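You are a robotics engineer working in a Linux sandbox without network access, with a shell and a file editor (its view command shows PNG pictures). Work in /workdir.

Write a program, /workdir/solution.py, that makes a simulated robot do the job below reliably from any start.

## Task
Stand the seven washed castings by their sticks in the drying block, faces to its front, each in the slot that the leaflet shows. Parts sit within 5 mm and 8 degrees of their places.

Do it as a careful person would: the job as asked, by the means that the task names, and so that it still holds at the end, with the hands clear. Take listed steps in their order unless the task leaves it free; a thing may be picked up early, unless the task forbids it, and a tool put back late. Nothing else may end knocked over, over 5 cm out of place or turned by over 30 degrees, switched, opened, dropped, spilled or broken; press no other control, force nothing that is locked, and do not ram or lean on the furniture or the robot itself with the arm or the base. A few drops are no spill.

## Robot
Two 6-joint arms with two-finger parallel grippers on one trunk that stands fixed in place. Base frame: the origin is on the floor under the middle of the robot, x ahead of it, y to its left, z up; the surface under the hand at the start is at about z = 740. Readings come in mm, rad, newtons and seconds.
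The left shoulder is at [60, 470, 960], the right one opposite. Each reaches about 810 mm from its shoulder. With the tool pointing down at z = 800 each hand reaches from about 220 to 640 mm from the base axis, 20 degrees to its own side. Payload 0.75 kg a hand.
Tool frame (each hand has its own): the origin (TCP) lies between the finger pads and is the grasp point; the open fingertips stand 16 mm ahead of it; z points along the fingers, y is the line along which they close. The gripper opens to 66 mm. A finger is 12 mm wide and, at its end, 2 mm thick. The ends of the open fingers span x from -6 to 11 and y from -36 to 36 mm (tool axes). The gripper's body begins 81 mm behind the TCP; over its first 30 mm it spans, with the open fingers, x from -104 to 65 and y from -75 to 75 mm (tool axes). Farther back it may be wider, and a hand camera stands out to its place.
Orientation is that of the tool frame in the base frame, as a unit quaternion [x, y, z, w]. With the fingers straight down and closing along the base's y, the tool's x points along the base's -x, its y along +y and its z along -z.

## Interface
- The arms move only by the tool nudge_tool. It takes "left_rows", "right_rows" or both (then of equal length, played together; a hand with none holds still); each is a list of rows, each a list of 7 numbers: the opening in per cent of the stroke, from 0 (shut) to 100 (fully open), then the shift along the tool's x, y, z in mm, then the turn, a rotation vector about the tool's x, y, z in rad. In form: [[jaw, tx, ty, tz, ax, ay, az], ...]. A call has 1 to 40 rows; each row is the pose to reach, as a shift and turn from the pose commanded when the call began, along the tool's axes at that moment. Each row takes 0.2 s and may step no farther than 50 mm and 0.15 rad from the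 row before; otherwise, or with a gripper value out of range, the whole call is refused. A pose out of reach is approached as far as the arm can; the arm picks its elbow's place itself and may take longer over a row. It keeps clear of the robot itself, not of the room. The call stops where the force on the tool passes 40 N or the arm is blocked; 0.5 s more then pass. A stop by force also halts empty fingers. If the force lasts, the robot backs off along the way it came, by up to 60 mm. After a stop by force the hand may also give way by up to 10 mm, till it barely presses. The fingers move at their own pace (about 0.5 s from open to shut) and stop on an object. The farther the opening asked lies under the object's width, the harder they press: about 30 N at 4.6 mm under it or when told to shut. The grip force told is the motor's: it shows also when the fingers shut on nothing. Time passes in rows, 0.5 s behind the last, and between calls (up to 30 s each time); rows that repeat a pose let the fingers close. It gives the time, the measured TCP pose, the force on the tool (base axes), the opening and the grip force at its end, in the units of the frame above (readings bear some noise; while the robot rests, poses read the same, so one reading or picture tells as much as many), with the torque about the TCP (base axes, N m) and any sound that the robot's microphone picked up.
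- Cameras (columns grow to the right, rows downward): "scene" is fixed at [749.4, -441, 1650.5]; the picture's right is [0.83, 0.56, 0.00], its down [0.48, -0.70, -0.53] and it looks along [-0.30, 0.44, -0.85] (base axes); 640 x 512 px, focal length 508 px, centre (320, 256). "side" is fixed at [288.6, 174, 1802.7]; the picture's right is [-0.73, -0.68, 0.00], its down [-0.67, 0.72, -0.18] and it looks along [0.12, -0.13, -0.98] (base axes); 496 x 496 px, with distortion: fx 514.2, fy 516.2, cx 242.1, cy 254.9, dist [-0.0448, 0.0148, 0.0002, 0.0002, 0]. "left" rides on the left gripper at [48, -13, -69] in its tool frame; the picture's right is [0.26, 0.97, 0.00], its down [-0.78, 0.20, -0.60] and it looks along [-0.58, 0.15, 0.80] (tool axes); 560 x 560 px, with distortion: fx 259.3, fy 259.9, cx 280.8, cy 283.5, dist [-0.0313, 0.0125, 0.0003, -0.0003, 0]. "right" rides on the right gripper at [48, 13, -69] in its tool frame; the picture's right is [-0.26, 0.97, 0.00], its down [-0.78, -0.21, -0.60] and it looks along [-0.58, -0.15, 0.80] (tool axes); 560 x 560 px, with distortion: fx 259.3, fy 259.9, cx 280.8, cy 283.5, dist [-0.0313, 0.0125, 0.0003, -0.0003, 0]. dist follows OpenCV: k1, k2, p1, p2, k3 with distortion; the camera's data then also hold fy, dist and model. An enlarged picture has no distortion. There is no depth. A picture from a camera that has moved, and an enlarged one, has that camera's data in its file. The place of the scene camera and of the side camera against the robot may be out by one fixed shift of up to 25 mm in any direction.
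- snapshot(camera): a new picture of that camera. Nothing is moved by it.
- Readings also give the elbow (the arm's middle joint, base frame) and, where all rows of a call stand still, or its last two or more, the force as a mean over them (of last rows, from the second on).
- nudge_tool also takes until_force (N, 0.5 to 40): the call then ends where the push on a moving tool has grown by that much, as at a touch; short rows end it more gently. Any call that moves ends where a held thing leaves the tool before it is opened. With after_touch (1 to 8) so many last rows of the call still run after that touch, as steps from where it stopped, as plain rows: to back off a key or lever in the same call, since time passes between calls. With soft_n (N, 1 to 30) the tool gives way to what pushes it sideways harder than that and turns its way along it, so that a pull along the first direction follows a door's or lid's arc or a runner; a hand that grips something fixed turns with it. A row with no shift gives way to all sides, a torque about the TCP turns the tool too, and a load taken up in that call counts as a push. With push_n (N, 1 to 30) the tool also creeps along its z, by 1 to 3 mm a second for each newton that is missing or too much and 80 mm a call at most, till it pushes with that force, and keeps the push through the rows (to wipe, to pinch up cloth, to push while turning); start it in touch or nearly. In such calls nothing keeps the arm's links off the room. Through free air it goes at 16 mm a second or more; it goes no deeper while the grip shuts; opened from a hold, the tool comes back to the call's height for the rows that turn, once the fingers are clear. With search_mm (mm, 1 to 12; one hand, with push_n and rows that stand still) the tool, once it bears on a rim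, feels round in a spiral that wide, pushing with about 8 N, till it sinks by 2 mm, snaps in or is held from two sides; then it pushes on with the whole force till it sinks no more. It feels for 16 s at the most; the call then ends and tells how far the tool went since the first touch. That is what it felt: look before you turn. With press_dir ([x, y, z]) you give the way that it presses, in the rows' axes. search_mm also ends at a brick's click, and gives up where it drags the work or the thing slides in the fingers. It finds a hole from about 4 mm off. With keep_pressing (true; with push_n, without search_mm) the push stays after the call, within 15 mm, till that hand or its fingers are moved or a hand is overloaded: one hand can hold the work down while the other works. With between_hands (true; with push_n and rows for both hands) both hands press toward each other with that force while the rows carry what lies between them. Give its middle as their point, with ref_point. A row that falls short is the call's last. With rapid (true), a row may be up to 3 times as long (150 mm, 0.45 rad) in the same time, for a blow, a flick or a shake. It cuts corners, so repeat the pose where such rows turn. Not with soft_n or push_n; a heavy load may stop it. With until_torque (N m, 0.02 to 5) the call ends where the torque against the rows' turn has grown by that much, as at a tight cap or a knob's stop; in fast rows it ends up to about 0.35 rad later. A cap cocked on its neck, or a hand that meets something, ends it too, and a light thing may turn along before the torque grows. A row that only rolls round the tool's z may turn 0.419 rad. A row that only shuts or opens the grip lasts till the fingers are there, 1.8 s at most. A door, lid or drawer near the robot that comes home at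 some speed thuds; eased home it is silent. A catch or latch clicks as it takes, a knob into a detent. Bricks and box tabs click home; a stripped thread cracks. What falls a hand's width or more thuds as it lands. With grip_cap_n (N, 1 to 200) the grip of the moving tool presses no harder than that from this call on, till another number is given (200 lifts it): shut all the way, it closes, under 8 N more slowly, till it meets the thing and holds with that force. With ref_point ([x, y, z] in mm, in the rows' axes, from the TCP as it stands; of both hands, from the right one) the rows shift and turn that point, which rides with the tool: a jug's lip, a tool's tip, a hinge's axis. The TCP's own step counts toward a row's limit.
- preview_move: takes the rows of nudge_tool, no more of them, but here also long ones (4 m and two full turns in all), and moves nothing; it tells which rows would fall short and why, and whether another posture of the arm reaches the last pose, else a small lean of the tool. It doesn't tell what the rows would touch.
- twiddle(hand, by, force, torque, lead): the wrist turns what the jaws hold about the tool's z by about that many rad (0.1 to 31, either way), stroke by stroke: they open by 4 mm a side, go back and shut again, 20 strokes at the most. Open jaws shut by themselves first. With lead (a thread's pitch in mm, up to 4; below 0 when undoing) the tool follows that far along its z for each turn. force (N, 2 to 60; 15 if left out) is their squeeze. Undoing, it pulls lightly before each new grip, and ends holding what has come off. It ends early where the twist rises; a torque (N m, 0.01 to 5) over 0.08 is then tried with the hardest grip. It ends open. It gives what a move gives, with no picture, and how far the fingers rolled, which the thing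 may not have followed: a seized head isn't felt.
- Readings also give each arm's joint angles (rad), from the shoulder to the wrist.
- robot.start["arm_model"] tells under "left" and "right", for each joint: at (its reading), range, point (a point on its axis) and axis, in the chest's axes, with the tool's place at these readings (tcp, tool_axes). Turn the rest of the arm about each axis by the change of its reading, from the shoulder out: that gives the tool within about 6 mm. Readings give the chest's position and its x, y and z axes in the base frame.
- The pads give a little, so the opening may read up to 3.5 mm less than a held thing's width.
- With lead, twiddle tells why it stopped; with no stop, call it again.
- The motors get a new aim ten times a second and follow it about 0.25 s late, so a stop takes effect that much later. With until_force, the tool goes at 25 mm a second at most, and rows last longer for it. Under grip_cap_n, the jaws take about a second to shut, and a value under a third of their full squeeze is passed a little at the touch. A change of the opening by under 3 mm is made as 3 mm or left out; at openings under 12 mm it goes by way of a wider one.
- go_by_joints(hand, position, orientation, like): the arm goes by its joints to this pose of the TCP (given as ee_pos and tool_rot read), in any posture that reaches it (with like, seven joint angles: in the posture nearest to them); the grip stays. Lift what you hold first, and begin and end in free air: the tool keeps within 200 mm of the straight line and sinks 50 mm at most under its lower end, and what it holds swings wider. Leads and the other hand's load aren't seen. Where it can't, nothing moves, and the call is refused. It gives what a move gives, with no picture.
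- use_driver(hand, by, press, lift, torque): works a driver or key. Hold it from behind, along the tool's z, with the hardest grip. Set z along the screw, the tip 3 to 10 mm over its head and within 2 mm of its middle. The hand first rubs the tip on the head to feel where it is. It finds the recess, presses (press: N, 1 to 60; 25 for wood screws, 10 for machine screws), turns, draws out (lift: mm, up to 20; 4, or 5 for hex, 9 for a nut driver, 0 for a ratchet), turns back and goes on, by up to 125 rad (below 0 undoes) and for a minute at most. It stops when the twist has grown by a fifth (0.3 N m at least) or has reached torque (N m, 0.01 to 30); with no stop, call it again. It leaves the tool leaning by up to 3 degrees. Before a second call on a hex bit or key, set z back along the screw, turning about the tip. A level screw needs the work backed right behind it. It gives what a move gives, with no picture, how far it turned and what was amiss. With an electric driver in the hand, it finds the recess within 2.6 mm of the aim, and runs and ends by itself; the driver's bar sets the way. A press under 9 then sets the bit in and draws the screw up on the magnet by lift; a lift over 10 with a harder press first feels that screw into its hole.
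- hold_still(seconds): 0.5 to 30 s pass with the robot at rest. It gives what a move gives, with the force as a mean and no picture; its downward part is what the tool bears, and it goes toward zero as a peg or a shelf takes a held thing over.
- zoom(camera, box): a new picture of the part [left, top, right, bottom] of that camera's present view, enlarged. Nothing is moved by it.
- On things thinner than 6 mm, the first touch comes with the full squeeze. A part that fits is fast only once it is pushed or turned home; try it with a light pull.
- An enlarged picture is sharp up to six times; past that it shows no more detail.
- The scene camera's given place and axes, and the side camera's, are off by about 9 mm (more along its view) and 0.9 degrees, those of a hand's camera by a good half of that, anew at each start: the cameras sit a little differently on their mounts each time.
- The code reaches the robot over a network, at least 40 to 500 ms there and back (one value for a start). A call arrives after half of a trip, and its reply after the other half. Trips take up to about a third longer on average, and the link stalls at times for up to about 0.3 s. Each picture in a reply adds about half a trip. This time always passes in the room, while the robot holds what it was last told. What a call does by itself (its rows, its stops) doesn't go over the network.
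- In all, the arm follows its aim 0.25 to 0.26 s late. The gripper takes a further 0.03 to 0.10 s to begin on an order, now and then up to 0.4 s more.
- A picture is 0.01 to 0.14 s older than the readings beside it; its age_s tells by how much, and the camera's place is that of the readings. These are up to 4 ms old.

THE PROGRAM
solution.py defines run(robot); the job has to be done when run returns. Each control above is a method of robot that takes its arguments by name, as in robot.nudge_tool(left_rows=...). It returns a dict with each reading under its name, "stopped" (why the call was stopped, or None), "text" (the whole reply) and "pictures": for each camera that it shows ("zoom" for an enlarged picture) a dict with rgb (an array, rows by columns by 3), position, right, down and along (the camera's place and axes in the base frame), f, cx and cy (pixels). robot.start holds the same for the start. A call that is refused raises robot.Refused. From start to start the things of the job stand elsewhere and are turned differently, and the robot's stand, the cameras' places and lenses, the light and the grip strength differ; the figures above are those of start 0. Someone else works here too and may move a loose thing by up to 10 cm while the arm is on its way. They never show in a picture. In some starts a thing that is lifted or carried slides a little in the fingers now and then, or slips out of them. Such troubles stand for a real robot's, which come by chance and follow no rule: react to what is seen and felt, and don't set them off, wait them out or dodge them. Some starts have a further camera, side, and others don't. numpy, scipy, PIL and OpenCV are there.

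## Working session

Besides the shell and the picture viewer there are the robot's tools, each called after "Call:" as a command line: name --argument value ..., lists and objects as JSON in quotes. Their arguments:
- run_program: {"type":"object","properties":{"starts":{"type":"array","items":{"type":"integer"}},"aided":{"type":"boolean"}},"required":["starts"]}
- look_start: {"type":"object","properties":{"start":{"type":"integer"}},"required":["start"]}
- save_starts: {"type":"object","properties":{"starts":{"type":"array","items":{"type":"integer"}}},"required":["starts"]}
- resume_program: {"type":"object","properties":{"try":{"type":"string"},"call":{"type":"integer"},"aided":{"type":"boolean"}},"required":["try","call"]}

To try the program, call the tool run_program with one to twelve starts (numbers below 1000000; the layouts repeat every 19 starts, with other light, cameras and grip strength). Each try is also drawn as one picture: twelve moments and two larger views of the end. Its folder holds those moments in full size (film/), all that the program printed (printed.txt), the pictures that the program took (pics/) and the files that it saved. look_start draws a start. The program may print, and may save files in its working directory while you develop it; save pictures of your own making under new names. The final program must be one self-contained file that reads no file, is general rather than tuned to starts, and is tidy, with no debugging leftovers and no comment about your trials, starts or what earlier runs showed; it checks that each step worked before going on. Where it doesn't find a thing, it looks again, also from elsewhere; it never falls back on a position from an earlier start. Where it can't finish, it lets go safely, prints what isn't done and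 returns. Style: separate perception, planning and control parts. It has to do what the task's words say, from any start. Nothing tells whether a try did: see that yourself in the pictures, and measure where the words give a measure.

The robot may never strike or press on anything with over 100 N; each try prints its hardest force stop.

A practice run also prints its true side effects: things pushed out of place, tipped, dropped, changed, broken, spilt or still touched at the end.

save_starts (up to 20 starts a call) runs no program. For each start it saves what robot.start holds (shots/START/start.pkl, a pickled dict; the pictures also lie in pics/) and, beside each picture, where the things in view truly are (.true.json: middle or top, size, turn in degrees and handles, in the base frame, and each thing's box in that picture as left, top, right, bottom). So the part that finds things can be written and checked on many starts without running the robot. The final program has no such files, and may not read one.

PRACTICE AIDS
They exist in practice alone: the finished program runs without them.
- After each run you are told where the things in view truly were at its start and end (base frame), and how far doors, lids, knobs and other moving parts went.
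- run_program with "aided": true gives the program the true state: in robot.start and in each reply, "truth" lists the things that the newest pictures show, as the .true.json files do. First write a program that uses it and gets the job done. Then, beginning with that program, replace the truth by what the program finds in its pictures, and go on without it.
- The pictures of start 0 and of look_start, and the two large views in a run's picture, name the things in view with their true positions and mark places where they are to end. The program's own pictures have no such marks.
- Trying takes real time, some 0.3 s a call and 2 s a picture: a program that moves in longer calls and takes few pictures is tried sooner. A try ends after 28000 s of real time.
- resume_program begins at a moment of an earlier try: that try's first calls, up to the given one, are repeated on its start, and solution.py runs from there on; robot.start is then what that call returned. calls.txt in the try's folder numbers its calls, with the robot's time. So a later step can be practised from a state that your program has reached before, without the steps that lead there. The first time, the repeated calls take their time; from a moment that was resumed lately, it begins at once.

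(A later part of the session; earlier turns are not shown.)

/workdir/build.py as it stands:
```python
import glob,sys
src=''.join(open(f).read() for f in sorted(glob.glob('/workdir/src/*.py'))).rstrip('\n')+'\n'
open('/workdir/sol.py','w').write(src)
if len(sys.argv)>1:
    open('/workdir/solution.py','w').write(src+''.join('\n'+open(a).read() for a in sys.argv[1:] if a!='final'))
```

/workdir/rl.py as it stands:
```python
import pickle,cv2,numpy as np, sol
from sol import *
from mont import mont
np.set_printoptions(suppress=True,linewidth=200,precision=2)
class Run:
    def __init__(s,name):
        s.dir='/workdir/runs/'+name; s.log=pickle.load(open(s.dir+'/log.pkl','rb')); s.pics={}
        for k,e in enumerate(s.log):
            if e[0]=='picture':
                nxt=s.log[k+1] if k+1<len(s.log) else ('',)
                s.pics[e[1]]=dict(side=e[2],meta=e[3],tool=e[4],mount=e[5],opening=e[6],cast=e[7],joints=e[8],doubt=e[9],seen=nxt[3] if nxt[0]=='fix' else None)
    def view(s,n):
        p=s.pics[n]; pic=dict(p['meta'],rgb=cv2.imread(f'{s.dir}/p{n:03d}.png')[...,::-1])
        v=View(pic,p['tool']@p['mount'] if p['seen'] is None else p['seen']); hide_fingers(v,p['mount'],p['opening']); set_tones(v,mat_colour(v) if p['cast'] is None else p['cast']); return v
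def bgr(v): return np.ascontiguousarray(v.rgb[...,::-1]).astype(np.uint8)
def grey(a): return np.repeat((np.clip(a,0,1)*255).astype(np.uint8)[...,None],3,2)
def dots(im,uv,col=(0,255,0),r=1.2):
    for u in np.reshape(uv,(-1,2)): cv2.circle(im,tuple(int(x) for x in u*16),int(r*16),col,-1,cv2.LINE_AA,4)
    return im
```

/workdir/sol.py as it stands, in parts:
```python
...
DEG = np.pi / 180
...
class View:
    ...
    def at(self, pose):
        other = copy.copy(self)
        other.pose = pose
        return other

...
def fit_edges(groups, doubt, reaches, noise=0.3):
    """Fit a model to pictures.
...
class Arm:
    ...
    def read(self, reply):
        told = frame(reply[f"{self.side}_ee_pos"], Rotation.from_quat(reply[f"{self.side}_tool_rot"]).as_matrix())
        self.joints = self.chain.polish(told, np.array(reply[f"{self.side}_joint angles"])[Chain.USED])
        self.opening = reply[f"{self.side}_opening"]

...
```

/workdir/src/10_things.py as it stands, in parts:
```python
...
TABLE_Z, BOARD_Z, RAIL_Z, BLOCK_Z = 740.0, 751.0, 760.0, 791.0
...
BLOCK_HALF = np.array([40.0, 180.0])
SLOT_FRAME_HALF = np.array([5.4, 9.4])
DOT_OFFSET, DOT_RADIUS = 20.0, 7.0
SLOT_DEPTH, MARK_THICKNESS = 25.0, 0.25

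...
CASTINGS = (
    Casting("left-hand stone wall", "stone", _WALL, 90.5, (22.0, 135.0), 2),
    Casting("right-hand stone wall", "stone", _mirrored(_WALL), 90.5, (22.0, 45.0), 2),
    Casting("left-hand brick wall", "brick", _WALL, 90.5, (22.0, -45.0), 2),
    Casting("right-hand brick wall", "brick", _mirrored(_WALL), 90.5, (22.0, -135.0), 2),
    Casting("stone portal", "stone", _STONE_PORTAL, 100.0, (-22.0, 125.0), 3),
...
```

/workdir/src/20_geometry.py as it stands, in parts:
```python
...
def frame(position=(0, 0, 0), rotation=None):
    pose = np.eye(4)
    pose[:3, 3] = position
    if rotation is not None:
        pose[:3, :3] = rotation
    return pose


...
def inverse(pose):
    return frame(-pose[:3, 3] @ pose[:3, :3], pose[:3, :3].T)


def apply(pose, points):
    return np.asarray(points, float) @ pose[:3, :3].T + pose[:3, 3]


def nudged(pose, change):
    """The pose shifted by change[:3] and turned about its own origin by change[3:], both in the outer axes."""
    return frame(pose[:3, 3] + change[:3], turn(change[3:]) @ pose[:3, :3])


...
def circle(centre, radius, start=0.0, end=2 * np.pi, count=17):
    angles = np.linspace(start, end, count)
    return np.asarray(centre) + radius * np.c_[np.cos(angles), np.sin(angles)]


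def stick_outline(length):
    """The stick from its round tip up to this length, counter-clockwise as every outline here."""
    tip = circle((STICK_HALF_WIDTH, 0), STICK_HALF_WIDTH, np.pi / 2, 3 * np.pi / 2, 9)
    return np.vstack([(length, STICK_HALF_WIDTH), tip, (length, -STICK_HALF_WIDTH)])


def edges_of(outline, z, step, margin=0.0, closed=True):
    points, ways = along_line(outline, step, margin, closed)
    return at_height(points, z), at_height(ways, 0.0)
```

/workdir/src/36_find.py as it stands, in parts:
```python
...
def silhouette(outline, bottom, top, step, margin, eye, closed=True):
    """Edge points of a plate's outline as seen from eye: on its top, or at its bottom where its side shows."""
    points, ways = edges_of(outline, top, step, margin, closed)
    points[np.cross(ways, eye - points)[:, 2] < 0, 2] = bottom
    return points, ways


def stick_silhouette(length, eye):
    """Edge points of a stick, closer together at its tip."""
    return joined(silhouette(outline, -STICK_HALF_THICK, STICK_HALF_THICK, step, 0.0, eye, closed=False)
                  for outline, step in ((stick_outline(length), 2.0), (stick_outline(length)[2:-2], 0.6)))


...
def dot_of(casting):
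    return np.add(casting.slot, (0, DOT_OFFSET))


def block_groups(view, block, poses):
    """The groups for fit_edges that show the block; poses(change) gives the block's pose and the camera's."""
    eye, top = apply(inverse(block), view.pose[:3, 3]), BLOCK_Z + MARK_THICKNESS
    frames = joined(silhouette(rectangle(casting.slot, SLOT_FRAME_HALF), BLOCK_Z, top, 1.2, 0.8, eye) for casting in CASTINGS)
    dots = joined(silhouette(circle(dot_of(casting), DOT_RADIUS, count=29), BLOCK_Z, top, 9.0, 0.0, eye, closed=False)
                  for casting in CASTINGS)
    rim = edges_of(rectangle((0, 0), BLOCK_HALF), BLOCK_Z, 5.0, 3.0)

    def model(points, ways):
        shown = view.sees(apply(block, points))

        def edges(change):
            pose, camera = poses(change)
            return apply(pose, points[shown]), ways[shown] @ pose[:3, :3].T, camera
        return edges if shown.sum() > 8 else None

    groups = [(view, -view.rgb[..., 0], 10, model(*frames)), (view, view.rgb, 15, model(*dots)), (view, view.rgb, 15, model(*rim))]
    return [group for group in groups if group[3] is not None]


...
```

```bash
cd /workdir && python - <<'E'
s=open('src/10_things.py').read()
s=s.replace("np.array([5.4, 9.4])","np.array([5.6, 9.5])").replace("20.0, 7.0","20.0, 6.93").replace("25.0, 0.25","25.0, 0.2")
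open('src/10_things.py','w').write(s)
s=open('src/36_find.py').read()
s=s.replace("""silhouette(circle(dot_of(casting), DOT_RADIUS, count=29), BLOCK_Z, top, 9.0, 0.0, eye, closed=False)
                  for casting in CASTINGS)""","""edges_of(circle(dot_of(casting), DOT_RADIUS / np.cos(np.pi / 28), count=29), top, 9.0, closed=False)
                  for casting in CASTINGS)""")
open('src/36_find.py','w').write(s)
s=open('src/20_geometry.py').read()
s=s.replace("np.pi / 2, 3 * np.pi / 2, 9)","np.pi / 2, 3 * np.pi / 2, 17)")
open('src/20_geometry.py','w').write(s)
s=open('src/36_find.py').read()
s=s.replace("(stick_outline(length)[2:-2], 0.6)","(stick_outline(length)[4:-4], 0.45)")
open('src/36_find.py','w').write(s)
E
python build.py; cat > t1.py <<'E'
from rl import *
R=Run('010_start0'); ims=[]
H=[e for e in R.log if e[0]=='keep']
for e,ns in zip(H,((21,22,23,25,27,29,31,32,33),(39,40,41,43,45,47,49,50,51,52))):
  held=e[3]
  for n in ns:
    v=R.view(n).at(R.pics[n]['mount']); eye=apply(inverse(held),v.pose[:3,3]); P,W=stick_silhouette(46,eye)
    def pose(c): return held@frame((45,0,0))@nudged(np.eye(4),c[:6])@frame((-45,0,0))
    def model(c):
        Q=P.copy(); Q[:,1]*=1+c[6]/4.8; T=pose(c); return apply(T,Q),W@T[:3,:3].T,v.pose
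    o=''
    for dz,dw in ((.01,.3),(3,.001)):
        c,sp,sh=fit_edges([(v,v.rgb,10,model)],np.diag(np.r_[2,1,dz,.3*DEG,dz*DEG,2*DEG,dw]**2),(2,1,.5,.3),noise=.05)
        o+=f' {c*[1,1,1,57,57,57,1]} tip {apply(inverse(held),pose(c)[:3,3])} {sh[0]:.2f}'
    print(n,int(v.focal[0]),o)
E
python t1.py
```

```text
21 802  [-1.14  0.85 -0.   -0.2   0.   -0.39  0.08] tip [-1.14  1.15 -0.  ] 0.81 [ 0.3   0.75 -1.1   0.    6.83 -0.78  0.  ] tip [0.63 1.36 4.28] 0.84
22 802  [-1.08  0.92  0.    0.34  0.   -0.28  0.26] tip [-1.08  1.14  0.  ] 0.89 [ 1.2   1.08  2.    0.16  4.82 -0.41 -0.  ] tip [1.36 1.4  5.8 ] 0.93
23 802  [-2.01  0.88  0.    0.07  0.   -0.21  0.34] tip [-2.01  1.04  0.  ] 0.78 [ 0.93  1.05  4.42  0.07  3.01 -0.45 -0.  ] tip [0.99 1.4  6.8 ] 0.79
25 455  [-2.01  0.84  0.    0.26  0.   -0.31  0.27] tip [-2.01  1.09  0.  ] 0.82 [ 0.87  0.97  2.97  0.19  5.12 -0.59 -0.  ] tip [1.06 1.43 7.01] 0.97
27 515  [-2.03  0.88  0.    0.31  0.   -0.26  0.3 ] tip [-2.03  1.09  0.  ] 0.97 [ 0.67  1.02  3.69  0.12  3.34 -0.48 -0.  ] tip [0.75 1.39 6.32] 0.97
29 549  [-2.02  0.85  0.    0.28  0.   -0.3   0.3 ] tip [-2.02  1.09  0.  ] 1.00 [ 0.68  1.01  3.74  0.13  3.29 -0.49 -0.  ] tip [0.76 1.39 6.34] 1.00
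31 554  [-2.04  0.85  0.    0.3   0.   -0.29  0.3 ] tip [-2.04  1.08  0.  ] 1.00 [ 0.61  1.03  3.98  0.17  2.71 -0.44 -0.  ] tip [0.66 1.38 6.12] 1.00
32 802  [-2.07  0.89  0.    0.28  0.   -0.24  0.31] tip [-2.07  1.08  0.  ] 0.97 [ 0.71  1.05  4.15  0.12  2.9  -0.44 -0.  ] tip [0.77 1.39 6.44] 1.00
33 802  [-2.03  0.87  0.    0.28  0.   -0.27  0.31] tip [-2.03  1.09  0.  ] 0.99 [ 0.73  1.04  3.99  0.13  3.13 -0.46 -0.  ] tip [0.8  1.4  6.46] 0.99
39 954  [ 0.77  0.15  0.   -0.14  0.   -0.22  0.17] tip [ 0.77  0.32 -0.  ] 0.93 [ 1.92  0.44 -0.08  0.11  5.17  1.16  0.  ] tip [ 2.12 -0.48  3.99] 0.82
40 954  [ 0.77  0.16  0.   -0.11 -0.   -0.14  0.16] tip [ 0.77  0.27 -0.  ] 0.99 [ 1.68  0.77 -1.5   0.17  6.73  1.62  0.  ] tip [ 2.01 -0.51  3.8 ] 0.87
41 954  [ 0.78  0.15  0.   -0.08 -0.   -0.09  0.15] tip [ 0.78  0.22 -0.  ] 1.00 [ 1.82 -0.44  3.32  0.01 -0.55 -0.19  0.  ] tip [ 1.83 -0.29  2.88] 0.99
43 508  [ 0.76  0.16  0.   -0.04 -0.    0.04  0.11] tip [ 0.76  0.13 -0.  ] 0.99 [ 1.42 -0.35  2.86  0.02 -1.33 -0.21  0.  ] tip [ 1.44 -0.18  1.81] 0.99
45 505  [ 0.74  0.17 -0.   -0.   -0.    0.11  0.1 ] tip [ 0.74  0.09 -0.  ] 1.00 [ 1.43 -0.29  2.56  0.04 -0.86 -0.06  0.  ] tip [ 1.43 -0.24  1.88] 1.00
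47 600  [ 0.7   0.18  0.   -0.06 -0.    0.13  0.11] tip [0.7  0.08 0.  ] 0.91 [ 1.46 -0.23  2.33 -0.02 -0.25  0.08  0.  ] tip [ 1.46 -0.3   2.13] 0.91
49 646  [ 0.73  0.18  0.   -0.04  0.    0.17  0.11] tip [0.73 0.05 0.  ] 1.00 [ 1.55 -0.24  2.34  0.03 -0.07  0.14  0.  ] tip [ 1.55 -0.35  2.28] 1.00
50 954  [ 0.72  0.19  0.   -0.04  0.    0.18  0.12] tip [0.72 0.05 0.  ] 1.00 [ 1.65 -0.2   2.24  0.05  0.48  0.27  0.  ] tip [ 1.65 -0.41  2.62] 1.00
51 954  [ 0.75  0.19 -0.    0.07  0.    0.18  0.13] tip [ 0.75  0.04 -0.  ] 0.85 [ 1.7  -0.23  2.36  0.07  0.46  0.27  0.  ] tip [ 1.7  -0.44  2.72] 0.85
52 954  [ 0.73  0.2  -0.    0.01  0.    0.21  0.12] tip [ 0.73  0.04 -0.  ] 0.85 [ 1.76 -0.05  1.57  0.11  1.76  0.54  0.  ] tip [ 1.79 -0.48  2.96] 0.81
```

```bash
cd /workdir && ls -la . src runs && wc -l src/*.py
```

```text
.:
total 228
drwxr-xr-x  8 agent agent  4096 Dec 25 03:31 .
drwxr-xr-x 22 root  root   4096 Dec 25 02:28 ..
-rw-r--r--  1 agent agent   282 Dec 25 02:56 build.py
-rw-r--r--  1 agent agent  1218 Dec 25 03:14 dev.py
-rw-r--r--  1 agent agent  3164 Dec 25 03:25 exp1.py
-rw-r--r--  1 agent agent  1753 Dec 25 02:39 explib.py
-rw-r--r--  1 agent agent  1705 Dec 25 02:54 geo.py
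-rw-r--r--  1 agent agent  2424 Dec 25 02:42 grid.py
-rw-r--r--  1 agent agent  1361 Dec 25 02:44 kin.py
-rw-r--r--  1 agent agent   648 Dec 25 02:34 mont.py
-rw-r--r--  1 agent agent   659 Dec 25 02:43 ov.py
drwxr-xr-x  2 agent agent  4096 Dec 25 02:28 pics
-rw-r--r--  1 agent agent   373 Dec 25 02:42 poses11.py
-rw-r--r--  1 agent agent  1178 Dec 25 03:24 rl.py
drwxr-xr-x 31 agent agent  4096 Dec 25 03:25 runs
drwxr-xr-x 21 agent agent  4096 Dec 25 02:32 shots
-rw-r--r--  1 agent agent 49862 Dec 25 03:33 sol.py
-rw-r--r--  1 agent agent 51911 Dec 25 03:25 solution.py
drwxr-xr-x  2 agent agent  4096 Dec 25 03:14 src
drwxr-xr-x  3 agent agent  4096 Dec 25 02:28 start0
-rw-r--r--  1 agent agent   781 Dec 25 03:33 t1.py
-rw-r--r--  1 agent agent  1464 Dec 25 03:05 t_avg.py
-rw-r--r--  1 agent agent  1714 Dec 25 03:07 t_avg2.py
-rw-r--r--  1 agent agent  2067 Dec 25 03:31 t_blk.py
-rw-r--r--  1 agent agent  1080 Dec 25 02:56 t_board.py
-rw-r--r--  1 agent agent  1933 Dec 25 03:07 t_col.py
-rw-r--r--  1 agent agent   772 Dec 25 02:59 t_dbg.py
-rw-r--r--  1 agent agent  1169 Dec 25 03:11 t_find.py
-rw-r--r--  1 agent agent  3239 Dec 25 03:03 t_fing.py
-rw-r--r--  1 agent agent  1011 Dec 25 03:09 t_mount.py
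drwxr-xr-x  2 agent agent  4096 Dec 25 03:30 v

runs:
total 124
drwxr-xr-x 31 agent agent 4096 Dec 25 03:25 .
drwxr-xr-x  8 agent agent 4096 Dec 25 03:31 ..
drwxr-xr-x  3 agent agent 4096 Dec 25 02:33 002_start11
drwxr-xr-x  4 agent agent 4096 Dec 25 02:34 003_start11
drwxr-xr-x  4 agent agent 4096 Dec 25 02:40 004_start11
drwxr-xr-x  4 agent agent 4096 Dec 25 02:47 005_start11
drwxr-xr-x  4 agent agent 4096 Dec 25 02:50 006_start0
drwxr-xr-x  4 agent agent 4096 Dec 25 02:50 006_start1
drwxr-xr-x  4 agent agent 4096 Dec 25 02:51 006_start2
drwxr-xr-x  4 agent agent 4096 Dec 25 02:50 006_start3
drwxr-xr-x  4 agent agent 4096 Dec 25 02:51 006_start4
drwxr-xr-x  4 agent agent 4096 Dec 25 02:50 006_start5
drwxr-xr-x  4 agent agent 4096 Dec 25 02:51 006_start6
drwxr-xr-x  4 agent agent 4096 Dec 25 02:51 006_start7
drwxr-xr-x  4 agent agent 4096 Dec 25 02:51 006_start8
drwxr-xr-x  4 agent agent 4096 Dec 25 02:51 006_start9
drwxr-xr-x  4 agent agent 4096 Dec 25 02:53 007_start10
drwxr-xr-x  4 agent agent 4096 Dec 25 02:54 007_start11
drwxr-xr-x  4 agent agent 4096 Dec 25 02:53 007_start12
drwxr-xr-x  4 agent agent 4096 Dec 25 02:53 007_start13
drwxr-xr-x  4 agent agent 4096 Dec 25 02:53 007_start14
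drwxr-xr-x  4 agent agent 4096 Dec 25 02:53 007_start15
drwxr-xr-x  4 agent agent 4096 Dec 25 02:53 007_start16
drwxr-xr-x  4 agent agent 4096 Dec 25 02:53 007_start17
drwxr-xr-x  4 agent agent 4096 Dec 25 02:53 007_start18
drwxr-xr-x  4 agent agent 4096 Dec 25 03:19 008_start11
drwxr-xr-x  4 agent agent 4096 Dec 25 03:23 009_start0
drwxr-xr-x  4 agent agent 4096 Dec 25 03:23 009_start1
drwxr-xr-x  4 agent agent 4096 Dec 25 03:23 009_start11
drwxr-xr-x  4 agent agent 4096 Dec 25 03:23 009_start2
drwxr-xr-x  4 agent agent 4096 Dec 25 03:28 010_start0

src:
total 76
drwxr-xr-x 2 agent agent 4096 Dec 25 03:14 .
drwxr-xr-x 8 agent agent 4096 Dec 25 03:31 ..
-rw-r--r-- 1 agent agent  688 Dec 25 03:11 00_head.py
-rw-r--r-- 1 agent agent 3914 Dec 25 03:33 10_things.py
-rw-r--r-- 1 agent agent 3303 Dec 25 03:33 20_geometry.py
-rw-r--r-- 1 agent agent 4427 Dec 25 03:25 30_view.py
-rw-r--r-- 1 agent agent 7160 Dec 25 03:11 32_edges.py
-rw-r--r-- 1 agent agent 6456 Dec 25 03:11 34_board.py
-rw-r--r-- 1 agent agent 9839 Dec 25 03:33 36_find.py
-rw-r--r-- 1 agent agent 5312 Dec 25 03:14 40_chain.py
-rw-r--r-- 1 agent agent 8763 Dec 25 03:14 60_arm.py
   23 src/00_head.py
   82 src/10_things.py
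   98 src/20_geometry.py
   99 src/30_view.py
  128 src/32_edges.py
  122 src/34_board.py
  189 src/36_find.py
   97 src/40_chain.py
  183 src/60_arm.py
 1021 total
```

```bash
cd /workdir && cat src/00_head.py src/10_things.py src/20_geometry.py src/30_view.py src/32_edges.py
```

```text
"""Stand seven washed castings, by their sticks, in the drying block.

The file has five parts: what the things look like, small geometry helpers, perception, planning and control;
the job itself comes last.  Lengths are in mm and angles in rad.  Poses are 4x4 matrices.  The world frame is
the work board's: its origin lies on the floor under the board's middle, x points away from the robot, y to
the left and z up.
"""
import copy
import itertools
from dataclasses import dataclass

import cv2
import numpy as np
from scipy import ndimage
from scipy.optimize import least_squares, minimize
from scipy.spatial.transform import Rotation

DEG = np.pi / 180



def trace(*words):
    pass

# ======================================================================================================
# The things
# ======================================================================================================

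TABLE_Z, BOARD_Z, RAIL_Z, BLOCK_Z = 740.0, 751.0, 760.0, 791.0
BOARD_HALF = np.array([115.0, 450.0])
GRID_ORIGIN, GRID_PITCH, BOLD_EVERY = np.array([15.0, 0.0]), 10.0, 5
RAIL_WIDTH = 8.0
# Each pair of rails: x of the near and of the far one, y of their right and left ends.
RAILS = ((-30.0, 52.0, 240.0, 420.0), (-100.0, -13.0, -120.0, 160.0), (-30.0, 52.0, -430.0, -250.0))

BLOCK_HALF = np.array([40.0, 180.0])
SLOT_FRAME_HALF = np.array([5.6, 9.5])
DOT_OFFSET, DOT_RADIUS = 20.0, 6.93
SLOT_DEPTH, MARK_THICKNESS = 25.0, 0.2

STICK_HALF_WIDTH, STICK_HALF_THICK = 4.8, 1.0
STICK_CLEAN = 64.0
FACE_Z = 6.5


@dataclass(frozen=True)
class Casting:
    """A casting on its stick.  Its frame: origin at the stick's tip, x up the stick, z out of the face."""
    name: str
    colour: str
    outline: tuple
    stick_top: float
    slot: tuple
    step: int


def _mirrored(points):
    return tuple((x, -y) for x, y in reversed(points))


def _symmetric(half):
    return half + _mirrored(half)


_WALL = ((90.5, -24.4), (129.0, -24.4), (129.0, -19.5), (102.0, 23.0), (102.0, 31.6), (90.5, 31.6))
_STONE_PORTAL = _symmetric(((120.3, 22.0), (114.3, 22.0), (114.3, 46.3), (52.5, 46.3), (52.5, 32.3), (57.0, 33.5),
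                            (70.0, 37.3), (80.0, 38.3), (88.0, 37.0), (94.0, 33.0), (99.0, 26.0), (102.5, 16.0),
                            (104.0, 5.0)))
_BRICK_PORTAL = _symmetric(((115.0, 51.7), (48.5, 51.7), (48.5, 28.5), (60.0, 32.5), (72.0, 34.3), (82.0, 32.5),
                            (89.0, 27.0), (94.0, 18.0), (97.4, 5.0)))
_BRIDGE = _symmetric(((115.0, 63.2), (50.0, 63.2), (50.0, 36.2), (85.5, 36.2), (91.5, 26.0), (95.5, 15.0), (97.3, 5.0)))

# The leaflet: step 2 fills the back row, step 3 the front row.  Slots are given in the block's frame (x to its
# back, y to the left as seen from its front); the dot beside each slot has the colour of its casting.
CASTINGS = (
    Casting("left-hand stone wall", "stone", _WALL, 90.5, (22.0, 135.0), 2),
    Casting("right-hand stone wall", "stone", _mirrored(_WALL), 90.5, (22.0, 45.0), 2),
    Casting("left-hand brick wall", "brick", _WALL, 90.5, (22.0, -45.0), 2),
    Casting("right-hand brick wall", "brick", _mirrored(_WALL), 90.5, (22.0, -135.0), 2),
    Casting("stone portal", "stone", _STONE_PORTAL, 100.0, (-22.0, 125.0), 3),
    Casting("brick portal", "brick", _BRICK_PORTAL, 97.5, (-22.0, 12.0), 3),
    Casting("bridge face", "sand", _BRIDGE, 97.5, (-22.0, -118.0), 3),
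)


# Brightness, red-green and yellow-blue tone against the mat (see tones), and how far each may stray.
COLOURS = {
    "stick": ((-0.2, 0.245, 0.11), (0.5, 0.06, 0.05)),
    "wash": ((-0.95, 0.21, -0.33), (0.6, 0.12, 0.12)),
    "stone": ((-0.65, 0.10, -0.11), (0.6, 0.06, 0.07)),
    "brick": ((-0.55, 0.69, 0.21), (0.7, 0.22, 0.14)),
    "sand": ((-0.3, 0.18, 0.27), (0.5, 0.08, 0.10)),
    "block": ((-0.6, 0.26, 0.165), (0.6, 0.08, 0.06)),
    "frame": ((-1.5, 0.06, 0.0), (1.0, 0.14, 0.11)),
    "stone dot": ((-0.3, 0.03, -0.05), (0.8, 0.11, 0.11)),
    "brick dot": ((-0.5, 0.62, 0.16), (0.8, 0.2, 0.15)),
    "sand dot": ((-0.2, 0.16, 0.25), (0.7, 0.08, 0.08)),
}

# The outline that a hand's camera sees of a finger's end, in the tool frame, y counted from the pad outwards.
FINGER_OUTLINE = np.array([[12.2, 9.0, -4.0], [9.2, 2.4, 10.7], [7.5, 1.1, 16.2], [-2.9, 1.0, 16.1], [-9.7, 2.8, -4.0]])
FINGER_BODY = np.vstack([FINGER_OUTLINE, [[7.5, 3.0, 16.2], [19.0, 26.0, -42.0], [19.0, 1.0, -42.0], [-25.0, 5.0, -50.0],
                                          [-25.0, 30.0, -50.0]]])
FINGER_ROOT = np.array([[x, y, z] for x, z in ((20.0, -36.0), (0.0, -40.0), (22.0, -50.0)) for y in (6.0, 45.0)])
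FULL_OPENING = 66.0

# ======================================================================================================
# Geometry
# ======================================================================================================

def frame(position=(0, 0, 0), rotation=None):
    pose = np.eye(4)
    pose[:3, 3] = position
    if rotation is not None:
        pose[:3, :3] = rotation
    return pose


def turn(vector):
    """The rotation matrix of a rotation vector."""
    return cv2.Rodrigues(np.asarray(vector, float))[0]


def turn_vector(rotation):
    return Rotation.from_matrix(rotation).as_rotvec()


def flat(x, y, yaw, z=0.0):
    return frame((x, y, z), turn((0, 0, yaw)))


def yaw_of(pose):
    return np.arctan2(pose[1, 0], pose[0, 0])


def inverse(pose):
    return frame(-pose[:3, 3] @ pose[:3, :3], pose[:3, :3].T)


def apply(pose, points):
    return np.asarray(points, float) @ pose[:3, :3].T + pose[:3, 3]


def nudged(pose, change):
    """The pose shifted by change[:3] and turned about its own origin by change[3:], both in the outer axes."""
    return frame(pose[:3, 3] + change[:3], turn(change[3:]) @ pose[:3, :3])


def difference(pose, start):
    """The change that nudges start to pose."""
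    return np.r_[pose[:3, 3] - start[:3, 3], turn_vector(pose[:3, :3] @ start[:3, :3].T)]


def raised(pose, height):
    return frame(pose[:3, 3] + (0, 0, height), pose[:3, :3])


def unit(vectors):
    return vectors / np.maximum(np.linalg.norm(vectors, axis=-1, keepdims=True), 1e-12)


def at_height(points, z):
    points = np.asarray(points, float)
    return np.concatenate([points, np.broadcast_to(z, points.shape[:-1])[..., None]], axis=-1)


def rectangle(centre, half):
    return np.asarray(centre) + np.array([[-1, -1], [1, -1], [1, 1], [-1, 1]]) * half


def along_line(corners, step, margin=0.0, closed=True):
    """Evenly spread points on a polygon's sides, clear of its corners, and the sides' directions there."""
    corners = np.asarray(corners, float)
    points, directions = [], []
    for a, b in zip(corners if closed else corners[:-1], np.roll(corners, -1, axis=0)):
        length = np.linalg.norm(b - a)
        count = max(1, round((length - 2 * margin) / step))
        distances = margin + (np.arange(count) + 0.5) * (length - 2 * margin) / count
        points.append(a + distances[:, None] * unit(b - a))
        directions.append(np.tile(unit(b - a), (count, 1)))
    return np.vstack(points), np.vstack(directions)


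def rail_outlines():
    return [rectangle((x, (y0 + y1) / 2), np.array([RAIL_WIDTH, y1 - y0]) / 2)
            for near, far, y0, y1 in RAILS for x in (near, far)]



def circle(centre, radius, start=0.0, end=2 * np.pi, count=17):
    angles = np.linspace(start, end, count)
    return np.asarray(centre) + radius * np.c_[np.cos(angles), np.sin(angles)]


def stick_outline(length):
    """The stick from its round tip up to this length, counter-clockwise as every outline here."""
    tip = circle((STICK_HALF_WIDTH, 0), STICK_HALF_WIDTH, np.pi / 2, 3 * np.pi / 2, 17)
    return np.vstack([(length, STICK_HALF_WIDTH), tip, (length, -STICK_HALF_WIDTH)])


def edges_of(outline, z, step, margin=0.0, closed=True):
    points, ways = along_line(outline, step, margin, closed)
    return at_height(points, z), at_height(ways, 0.0)

# ======================================================================================================
# Perception
# ======================================================================================================

def picture_pose(picture):
    """The camera's pose as the robot tells it (x right, y down, z along the view)."""
    u, _, vt = np.linalg.svd(np.column_stack([picture["right"], picture["down"], picture["along"]]))
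    return frame(picture["position"], u @ vt)


class View:
    """A picture with its lens, the camera's pose, and a mask of what the fingers hide."""

    def __init__(self, picture, pose):
        self.rgb = np.asarray(picture["rgb"], np.float32)
        self.tone = None
        self.focal = np.array([picture["f"], picture.get("fy", picture["f"])])
        self.centre = np.array([picture["cx"], picture["cy"]]) - 0.5
        self.dist = np.array(picture.get("dist", np.zeros(5)), float)
        self.pose = pose
        self.clear = np.ones(self.rgb.shape[:2], np.float32)

    def at(self, pose):
        other = copy.copy(self)
        other.pose = pose
        return other

    def project(self, points):
        local = (points - self.pose[:3, 3]) @ self.pose[:3, :3]
        depth = np.maximum(local[..., 2], 1e-3)
        x, y = local[..., 0] / depth, local[..., 1] / depth
        k1, k2, p1, p2, _ = self.dist
        r2 = np.minimum(x * x + y * y, 4.0)
        gain = 1 + k1 * r2 + k2 * r2 * r2
        bent = np.stack([x * gain + 2 * p1 * x * y + p2 * (r2 + 2 * x * x),
                         y * gain + 2 * p2 * x * y + p1 * (r2 + 2 * y * y)], axis=-1)
        return np.clip(bent * self.focal + self.centre, -9e3, 9e3)

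    def rays(self, pixels):
        """The directions of pixels in the camera's own axes."""
        bent = ((pixels - self.centre) / self.focal).reshape(-1, 1, 2)
        return at_height(cv2.undistortPoints(bent, np.eye(3), self.dist).reshape(-1, 2), 1.0)

    def sample(self, image, pixels):
        """An image's values at these pixels; zero outside it."""
        shape = pixels.shape[:-1]
        count = int(np.prod(shape))
        packed = np.zeros((-(-max(count, 1) // 1024) * 1024, 2), np.float32)
        packed[:count] = pixels.reshape(-1, 2)
        values = cv2.remap(image, packed.reshape(-1, 1024, 2), None, cv2.INTER_LINEAR)
        return values.reshape(len(packed), -1)[:count].reshape(shape + image.shape[2:])

    def sees(self, points):
        return self.sample(self.clear, self.project(points)) > 0.99


def on_plane(camera, rays, z):
    """Where rays, given in the camera's axes, meet the level plane at height z."""
    directions = rays @ camera[:3, :3].T
    return camera[:3, 3] + directions * ((z - camera[2, 3]) / np.minimum(directions[:, 2], -1e-3))[:, None]


def tones(rgb, white):
    """Brightness, red-green and yellow-blue tone of each pixel, as logarithms against the mat's grey."""
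    red, green, blue = np.moveaxis(np.log((rgb + 6) / (white + 6)), -1, 0)
    return np.stack([(red + green + blue) / 3, red - green, green - blue], axis=-1).astype(np.float32)


def mat_colour(view):
    """The mat is the coolest of the bright things in a picture of the board."""
    pixels = cv2.GaussianBlur(view.rgb, (0, 0), 2)[view.clear > 0.99]
    level = pixels.mean(axis=1)
    pixels = pixels[level > 0.7 * np.percentile(level, 90)]
    warmth = np.log(pixels[:, 0] / np.maximum(pixels[:, 2], 1))
    return np.median(pixels[warmth < np.percentile(warmth, 3) + 0.04], axis=0)



def set_tones(view, cast):
    """Give a view its tones.  cast is the mat's colour in this camera; the exposure changes from picture to picture."""
    smooth = cv2.GaussianBlur(view.rgb, (0, 0), 1.0)
    tone = tones(smooth, cast)
    levels = tone[..., 0][(np.hypot(tone[..., 1], tone[..., 2]) < 0.05) & (view.clear > 0.99)]
    if len(levels) < 3000:
        levels = tone[..., 0][view.clear > 0.99] + 0.15
    view.tone = tones(smooth, cast * np.exp(np.percentile(levels, 70)))


def likeness(view, colour):
    """How well each pixel has this colour, from 0 to 1."""
    middle, stray = np.float32(COLOURS[colour])
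    return 1 / (1 + (((view.tone - middle) / stray) ** 2).sum(axis=-1) ** 2)


def tint(view, colour):
    """How far each pixel's tone has gone from grey (0) towards this colour (1), whatever its brightness."""
    tone = np.float32(COLOURS[colour][0][1:])
    return view.tone[..., 1:] @ tone / (tone @ tone)


# ---- fitting a model's edges to a picture ------------------------------------------------------------

def edge_points(view, image, points, ways, reach, blur):
    """Look across each edge, reach pixels to both sides, for the image's steepest step.

    A one-channel image has to fall towards the right of an edge's way; one of three channels may change in any
    way.  Gives the steps' pixels, the edges' normals and the steps' heights.
    """
    pixels = view.project(points)
    along = unit(view.project(points + 0.1 * ways) - pixels)
    normals = along[:, ::-1] * (-1, 1)
    margin = int(np.ceil(6 * blur))
    offsets = np.arange(-2 * int(reach) - margin - 2, 2 * int(reach) + margin + 3) / 2
    spots = (pixels[:, None, None] + offsets[:, None, None] * normals[:, None, None]
             + np.linspace(-3, 3, 7)[:, None] * blur * along[:, None, None])
    slopes = ndimage.gaussian_filter1d(view.sample(image, spots).mean(axis=2), 2 * blur, axis=1, order=1) * 5 * blur
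    slopes = -slopes if image.ndim == 2 else np.linalg.norm(slopes, axis=-1)
    clear = view.sample(view.clear, spots[:, :, 3]) > 0.99
    clear = ndimage.minimum_filter1d(clear, margin + 1, axis=1)[:, margin:-margin]
    slopes, offsets = slopes[:, margin:-margin], offsets[margin:-margin]
    peaks = (slopes[:, 1:-1] >= slopes[:, :-2]) & (slopes[:, 1:-1] > slopes[:, 2:]) & clear[:, 1:-1]
    merit = peaks * slopes[:, 1:-1] * np.exp(-0.5 * (offsets[1:-1] / reach) ** 2)
    rows, best = np.arange(len(points)), np.argmax(merit, axis=1) + 1
    before, peak, after = (slopes[rows, best + k] for k in (-1, 0, 1))
    shift = offsets[best] + 0.25 * (after - before) / np.maximum(2 * peak - before - after, 1e-9)
    heights = np.where((merit.max(axis=1) > 0) & clear[:, len(offsets) // 2], peak, 0.0)
    return pixels + normals * np.where(heights > 0, shift, 0)[:, None], normals, heights


def derivative(function, at, steps):
    value = function(at)
    return np.column_stack([(function(at + step) - value) / step.sum() for step in np.diag(steps)])


def settle(misses, start, doubt, noise):
    """The change, with zero as its prior and doubt as that prior's covariance, that makes the misses small.

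    Gives the change, its covariance and which of the misses fit.
    """
    change, firmness = start, np.linalg.inv(doubt)
    steps = 0.01 * np.sqrt(np.diag(doubt))
    for width in (8, 4, 2, 1.5, 1.5):
        values, slopes = misses(change) / noise, derivative(misses, change, steps) / np.reshape(noise, (-1, 1))
        weighted = slopes.T / (1 + (values / width) ** 2)
        spread = np.linalg.inv(weighted @ slopes + firmness)
        change = change - spread @ (weighted @ values + firmness @ change)
    return change, spread, np.abs(misses(change) / noise) < 2.5


def fit_edges(groups, doubt, reaches, noise=0.3):
    """Fit a model to pictures.

    Each group is (view, image, least step, model); model(change) gives its edge points, their ways and the view's
    pose.  reaches and noise are in mm.  Gives the change, its covariance and the share of each group that fits.
    """
    change = np.zeros(len(doubt))
    for reach in reaches:
        found = []
        for view, image, least, model in groups:
            points, ways, pose = model(change)
            scale = view.focal[0] / np.median(np.linalg.norm(points - pose[:3, 3], axis=1))
            pixels, normals, heights = edge_points(view.at(pose), image, points, ways, max(2.0, reach * scale),
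                                                   float(np.clip(0.1 * reach * scale, 1.0, 3.0)))
            found.append((heights > least, pixels, normals, scale, view.at(pose).sees(points).sum()))

        def misses(change):
            values = []
            for (view, _, _, model), (used, pixels, normals, scale, _) in zip(groups, found):
                points, _, pose = model(change)
                values.append(((view.at(pose).project(points) - pixels) * normals).sum(axis=1)[used] / scale)
            return np.concatenate(values)

        change, spread, fits = settle(misses, change, doubt, max(noise, reach / 6))
    counts = np.cumsum([used.sum() for used, *_ in found])[:-1]
    return change, spread, [part.sum() / max(seen, 0.3 * len(used)) for part, (used, *_, seen) in zip(np.split(fits, counts), found)]


def spread_of(shift, angle):
    """The covariance of a pose that is in doubt by this shift and this angle along each axis."""
    return np.diag(np.r_[np.broadcast_to(shift, 3), np.broadcast_to(angle, 3)] ** 2)


# ---- the camera's place on the hand, from the fingers' outlines ----------------------------------------

def on_finger(points, opening, side):
    return (points + (0, opening / 2, 0)) * (1, side, 1)


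def hide_fingers(view, mount, opening):
    """Mark in a hand camera's view what the fingers hide."""
    hidden = np.zeros(view.clear.shape, np.uint8)
    for side, shape in itertools.product((1, -1), (FINGER_BODY, FINGER_ROOT)):
        corners = on_finger(shape, opening, side)
        points = np.vstack([np.linspace(a, b, 5) for a, b in itertools.combinations(corners, 2)])
        cv2.fillConvexPoly(hidden, cv2.convexHull(np.int32(view.at(mount).project(points))), 1)
    hidden[max(0, int(view.centre[1] + 0.45 * view.focal[1])):] = 1
    margin = 2 * int(view.focal[0] / 130) + 1
    view.clear = 1 - cv2.dilate(hidden, np.ones((margin, margin))).astype(np.float32)


def locate_mount(views, openings):
    """The camera's pose in the tool frame, from views, in that frame, of the fingers before something bright."""
    points, ways = along_line(FINGER_OUTLINE, 2.5, 0.5, closed=False)
    greys = [cv2.GaussianBlur(view.rgb.mean(axis=2), (0, 0), 1.0) for view in views]
    greys = [np.minimum(grey / np.percentile(grey, 70), 0.7) for grey in greys]

    def contrast(shift):
        total = 0.0
        for view, grey, opening, side in ((*seen, side) for seen in zip(views, greys, openings) for side in (1, -1)):
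            moved, edge = view.at(nudged(view.pose, np.r_[shift, 0, 0, 0])), on_finger(points, opening, side)
            pixels = moved.project(edge)
            across = side * unit(moved.project(edge + 0.1 * ways * (1, side, 1)) - pixels)[:, ::-1] * (-1, 1)
            steps = np.array([4, 8, 14])[:, None, None] * across
            total += ((view.sample(grey, pixels + steps) - view.sample(grey, pixels - steps))
                      * view.sample(view.clear, pixels - steps)).sum()
        return total

    sight = views[0].pose[:3, :3]
    tries = itertools.product(np.arange(-12, 13, 2), np.arange(-12, 13, 2), np.arange(-20, 21, 5))
    shift = max((sight @ np.array(shift) for shift in tries), key=contrast)
    start = nudged(views[0].pose, np.r_[shift, 0, 0, 0])
    groups = [(view, -side * grey, 0.1, lambda change, opening=opening, side=side:
               (on_finger(points, opening, side), ways * (1, side, 1), nudged(start, change)))
              for view, grey, opening in zip(views, greys, openings) for side in (1, -1)]
    change, _, shares = fit_edges(groups, spread_of(6.0, 0.25 * DEG), (3.0, 1.5, 0.7), noise=0.15)
    return nudged(start, change) if min(shares) > 0.5 else None
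```

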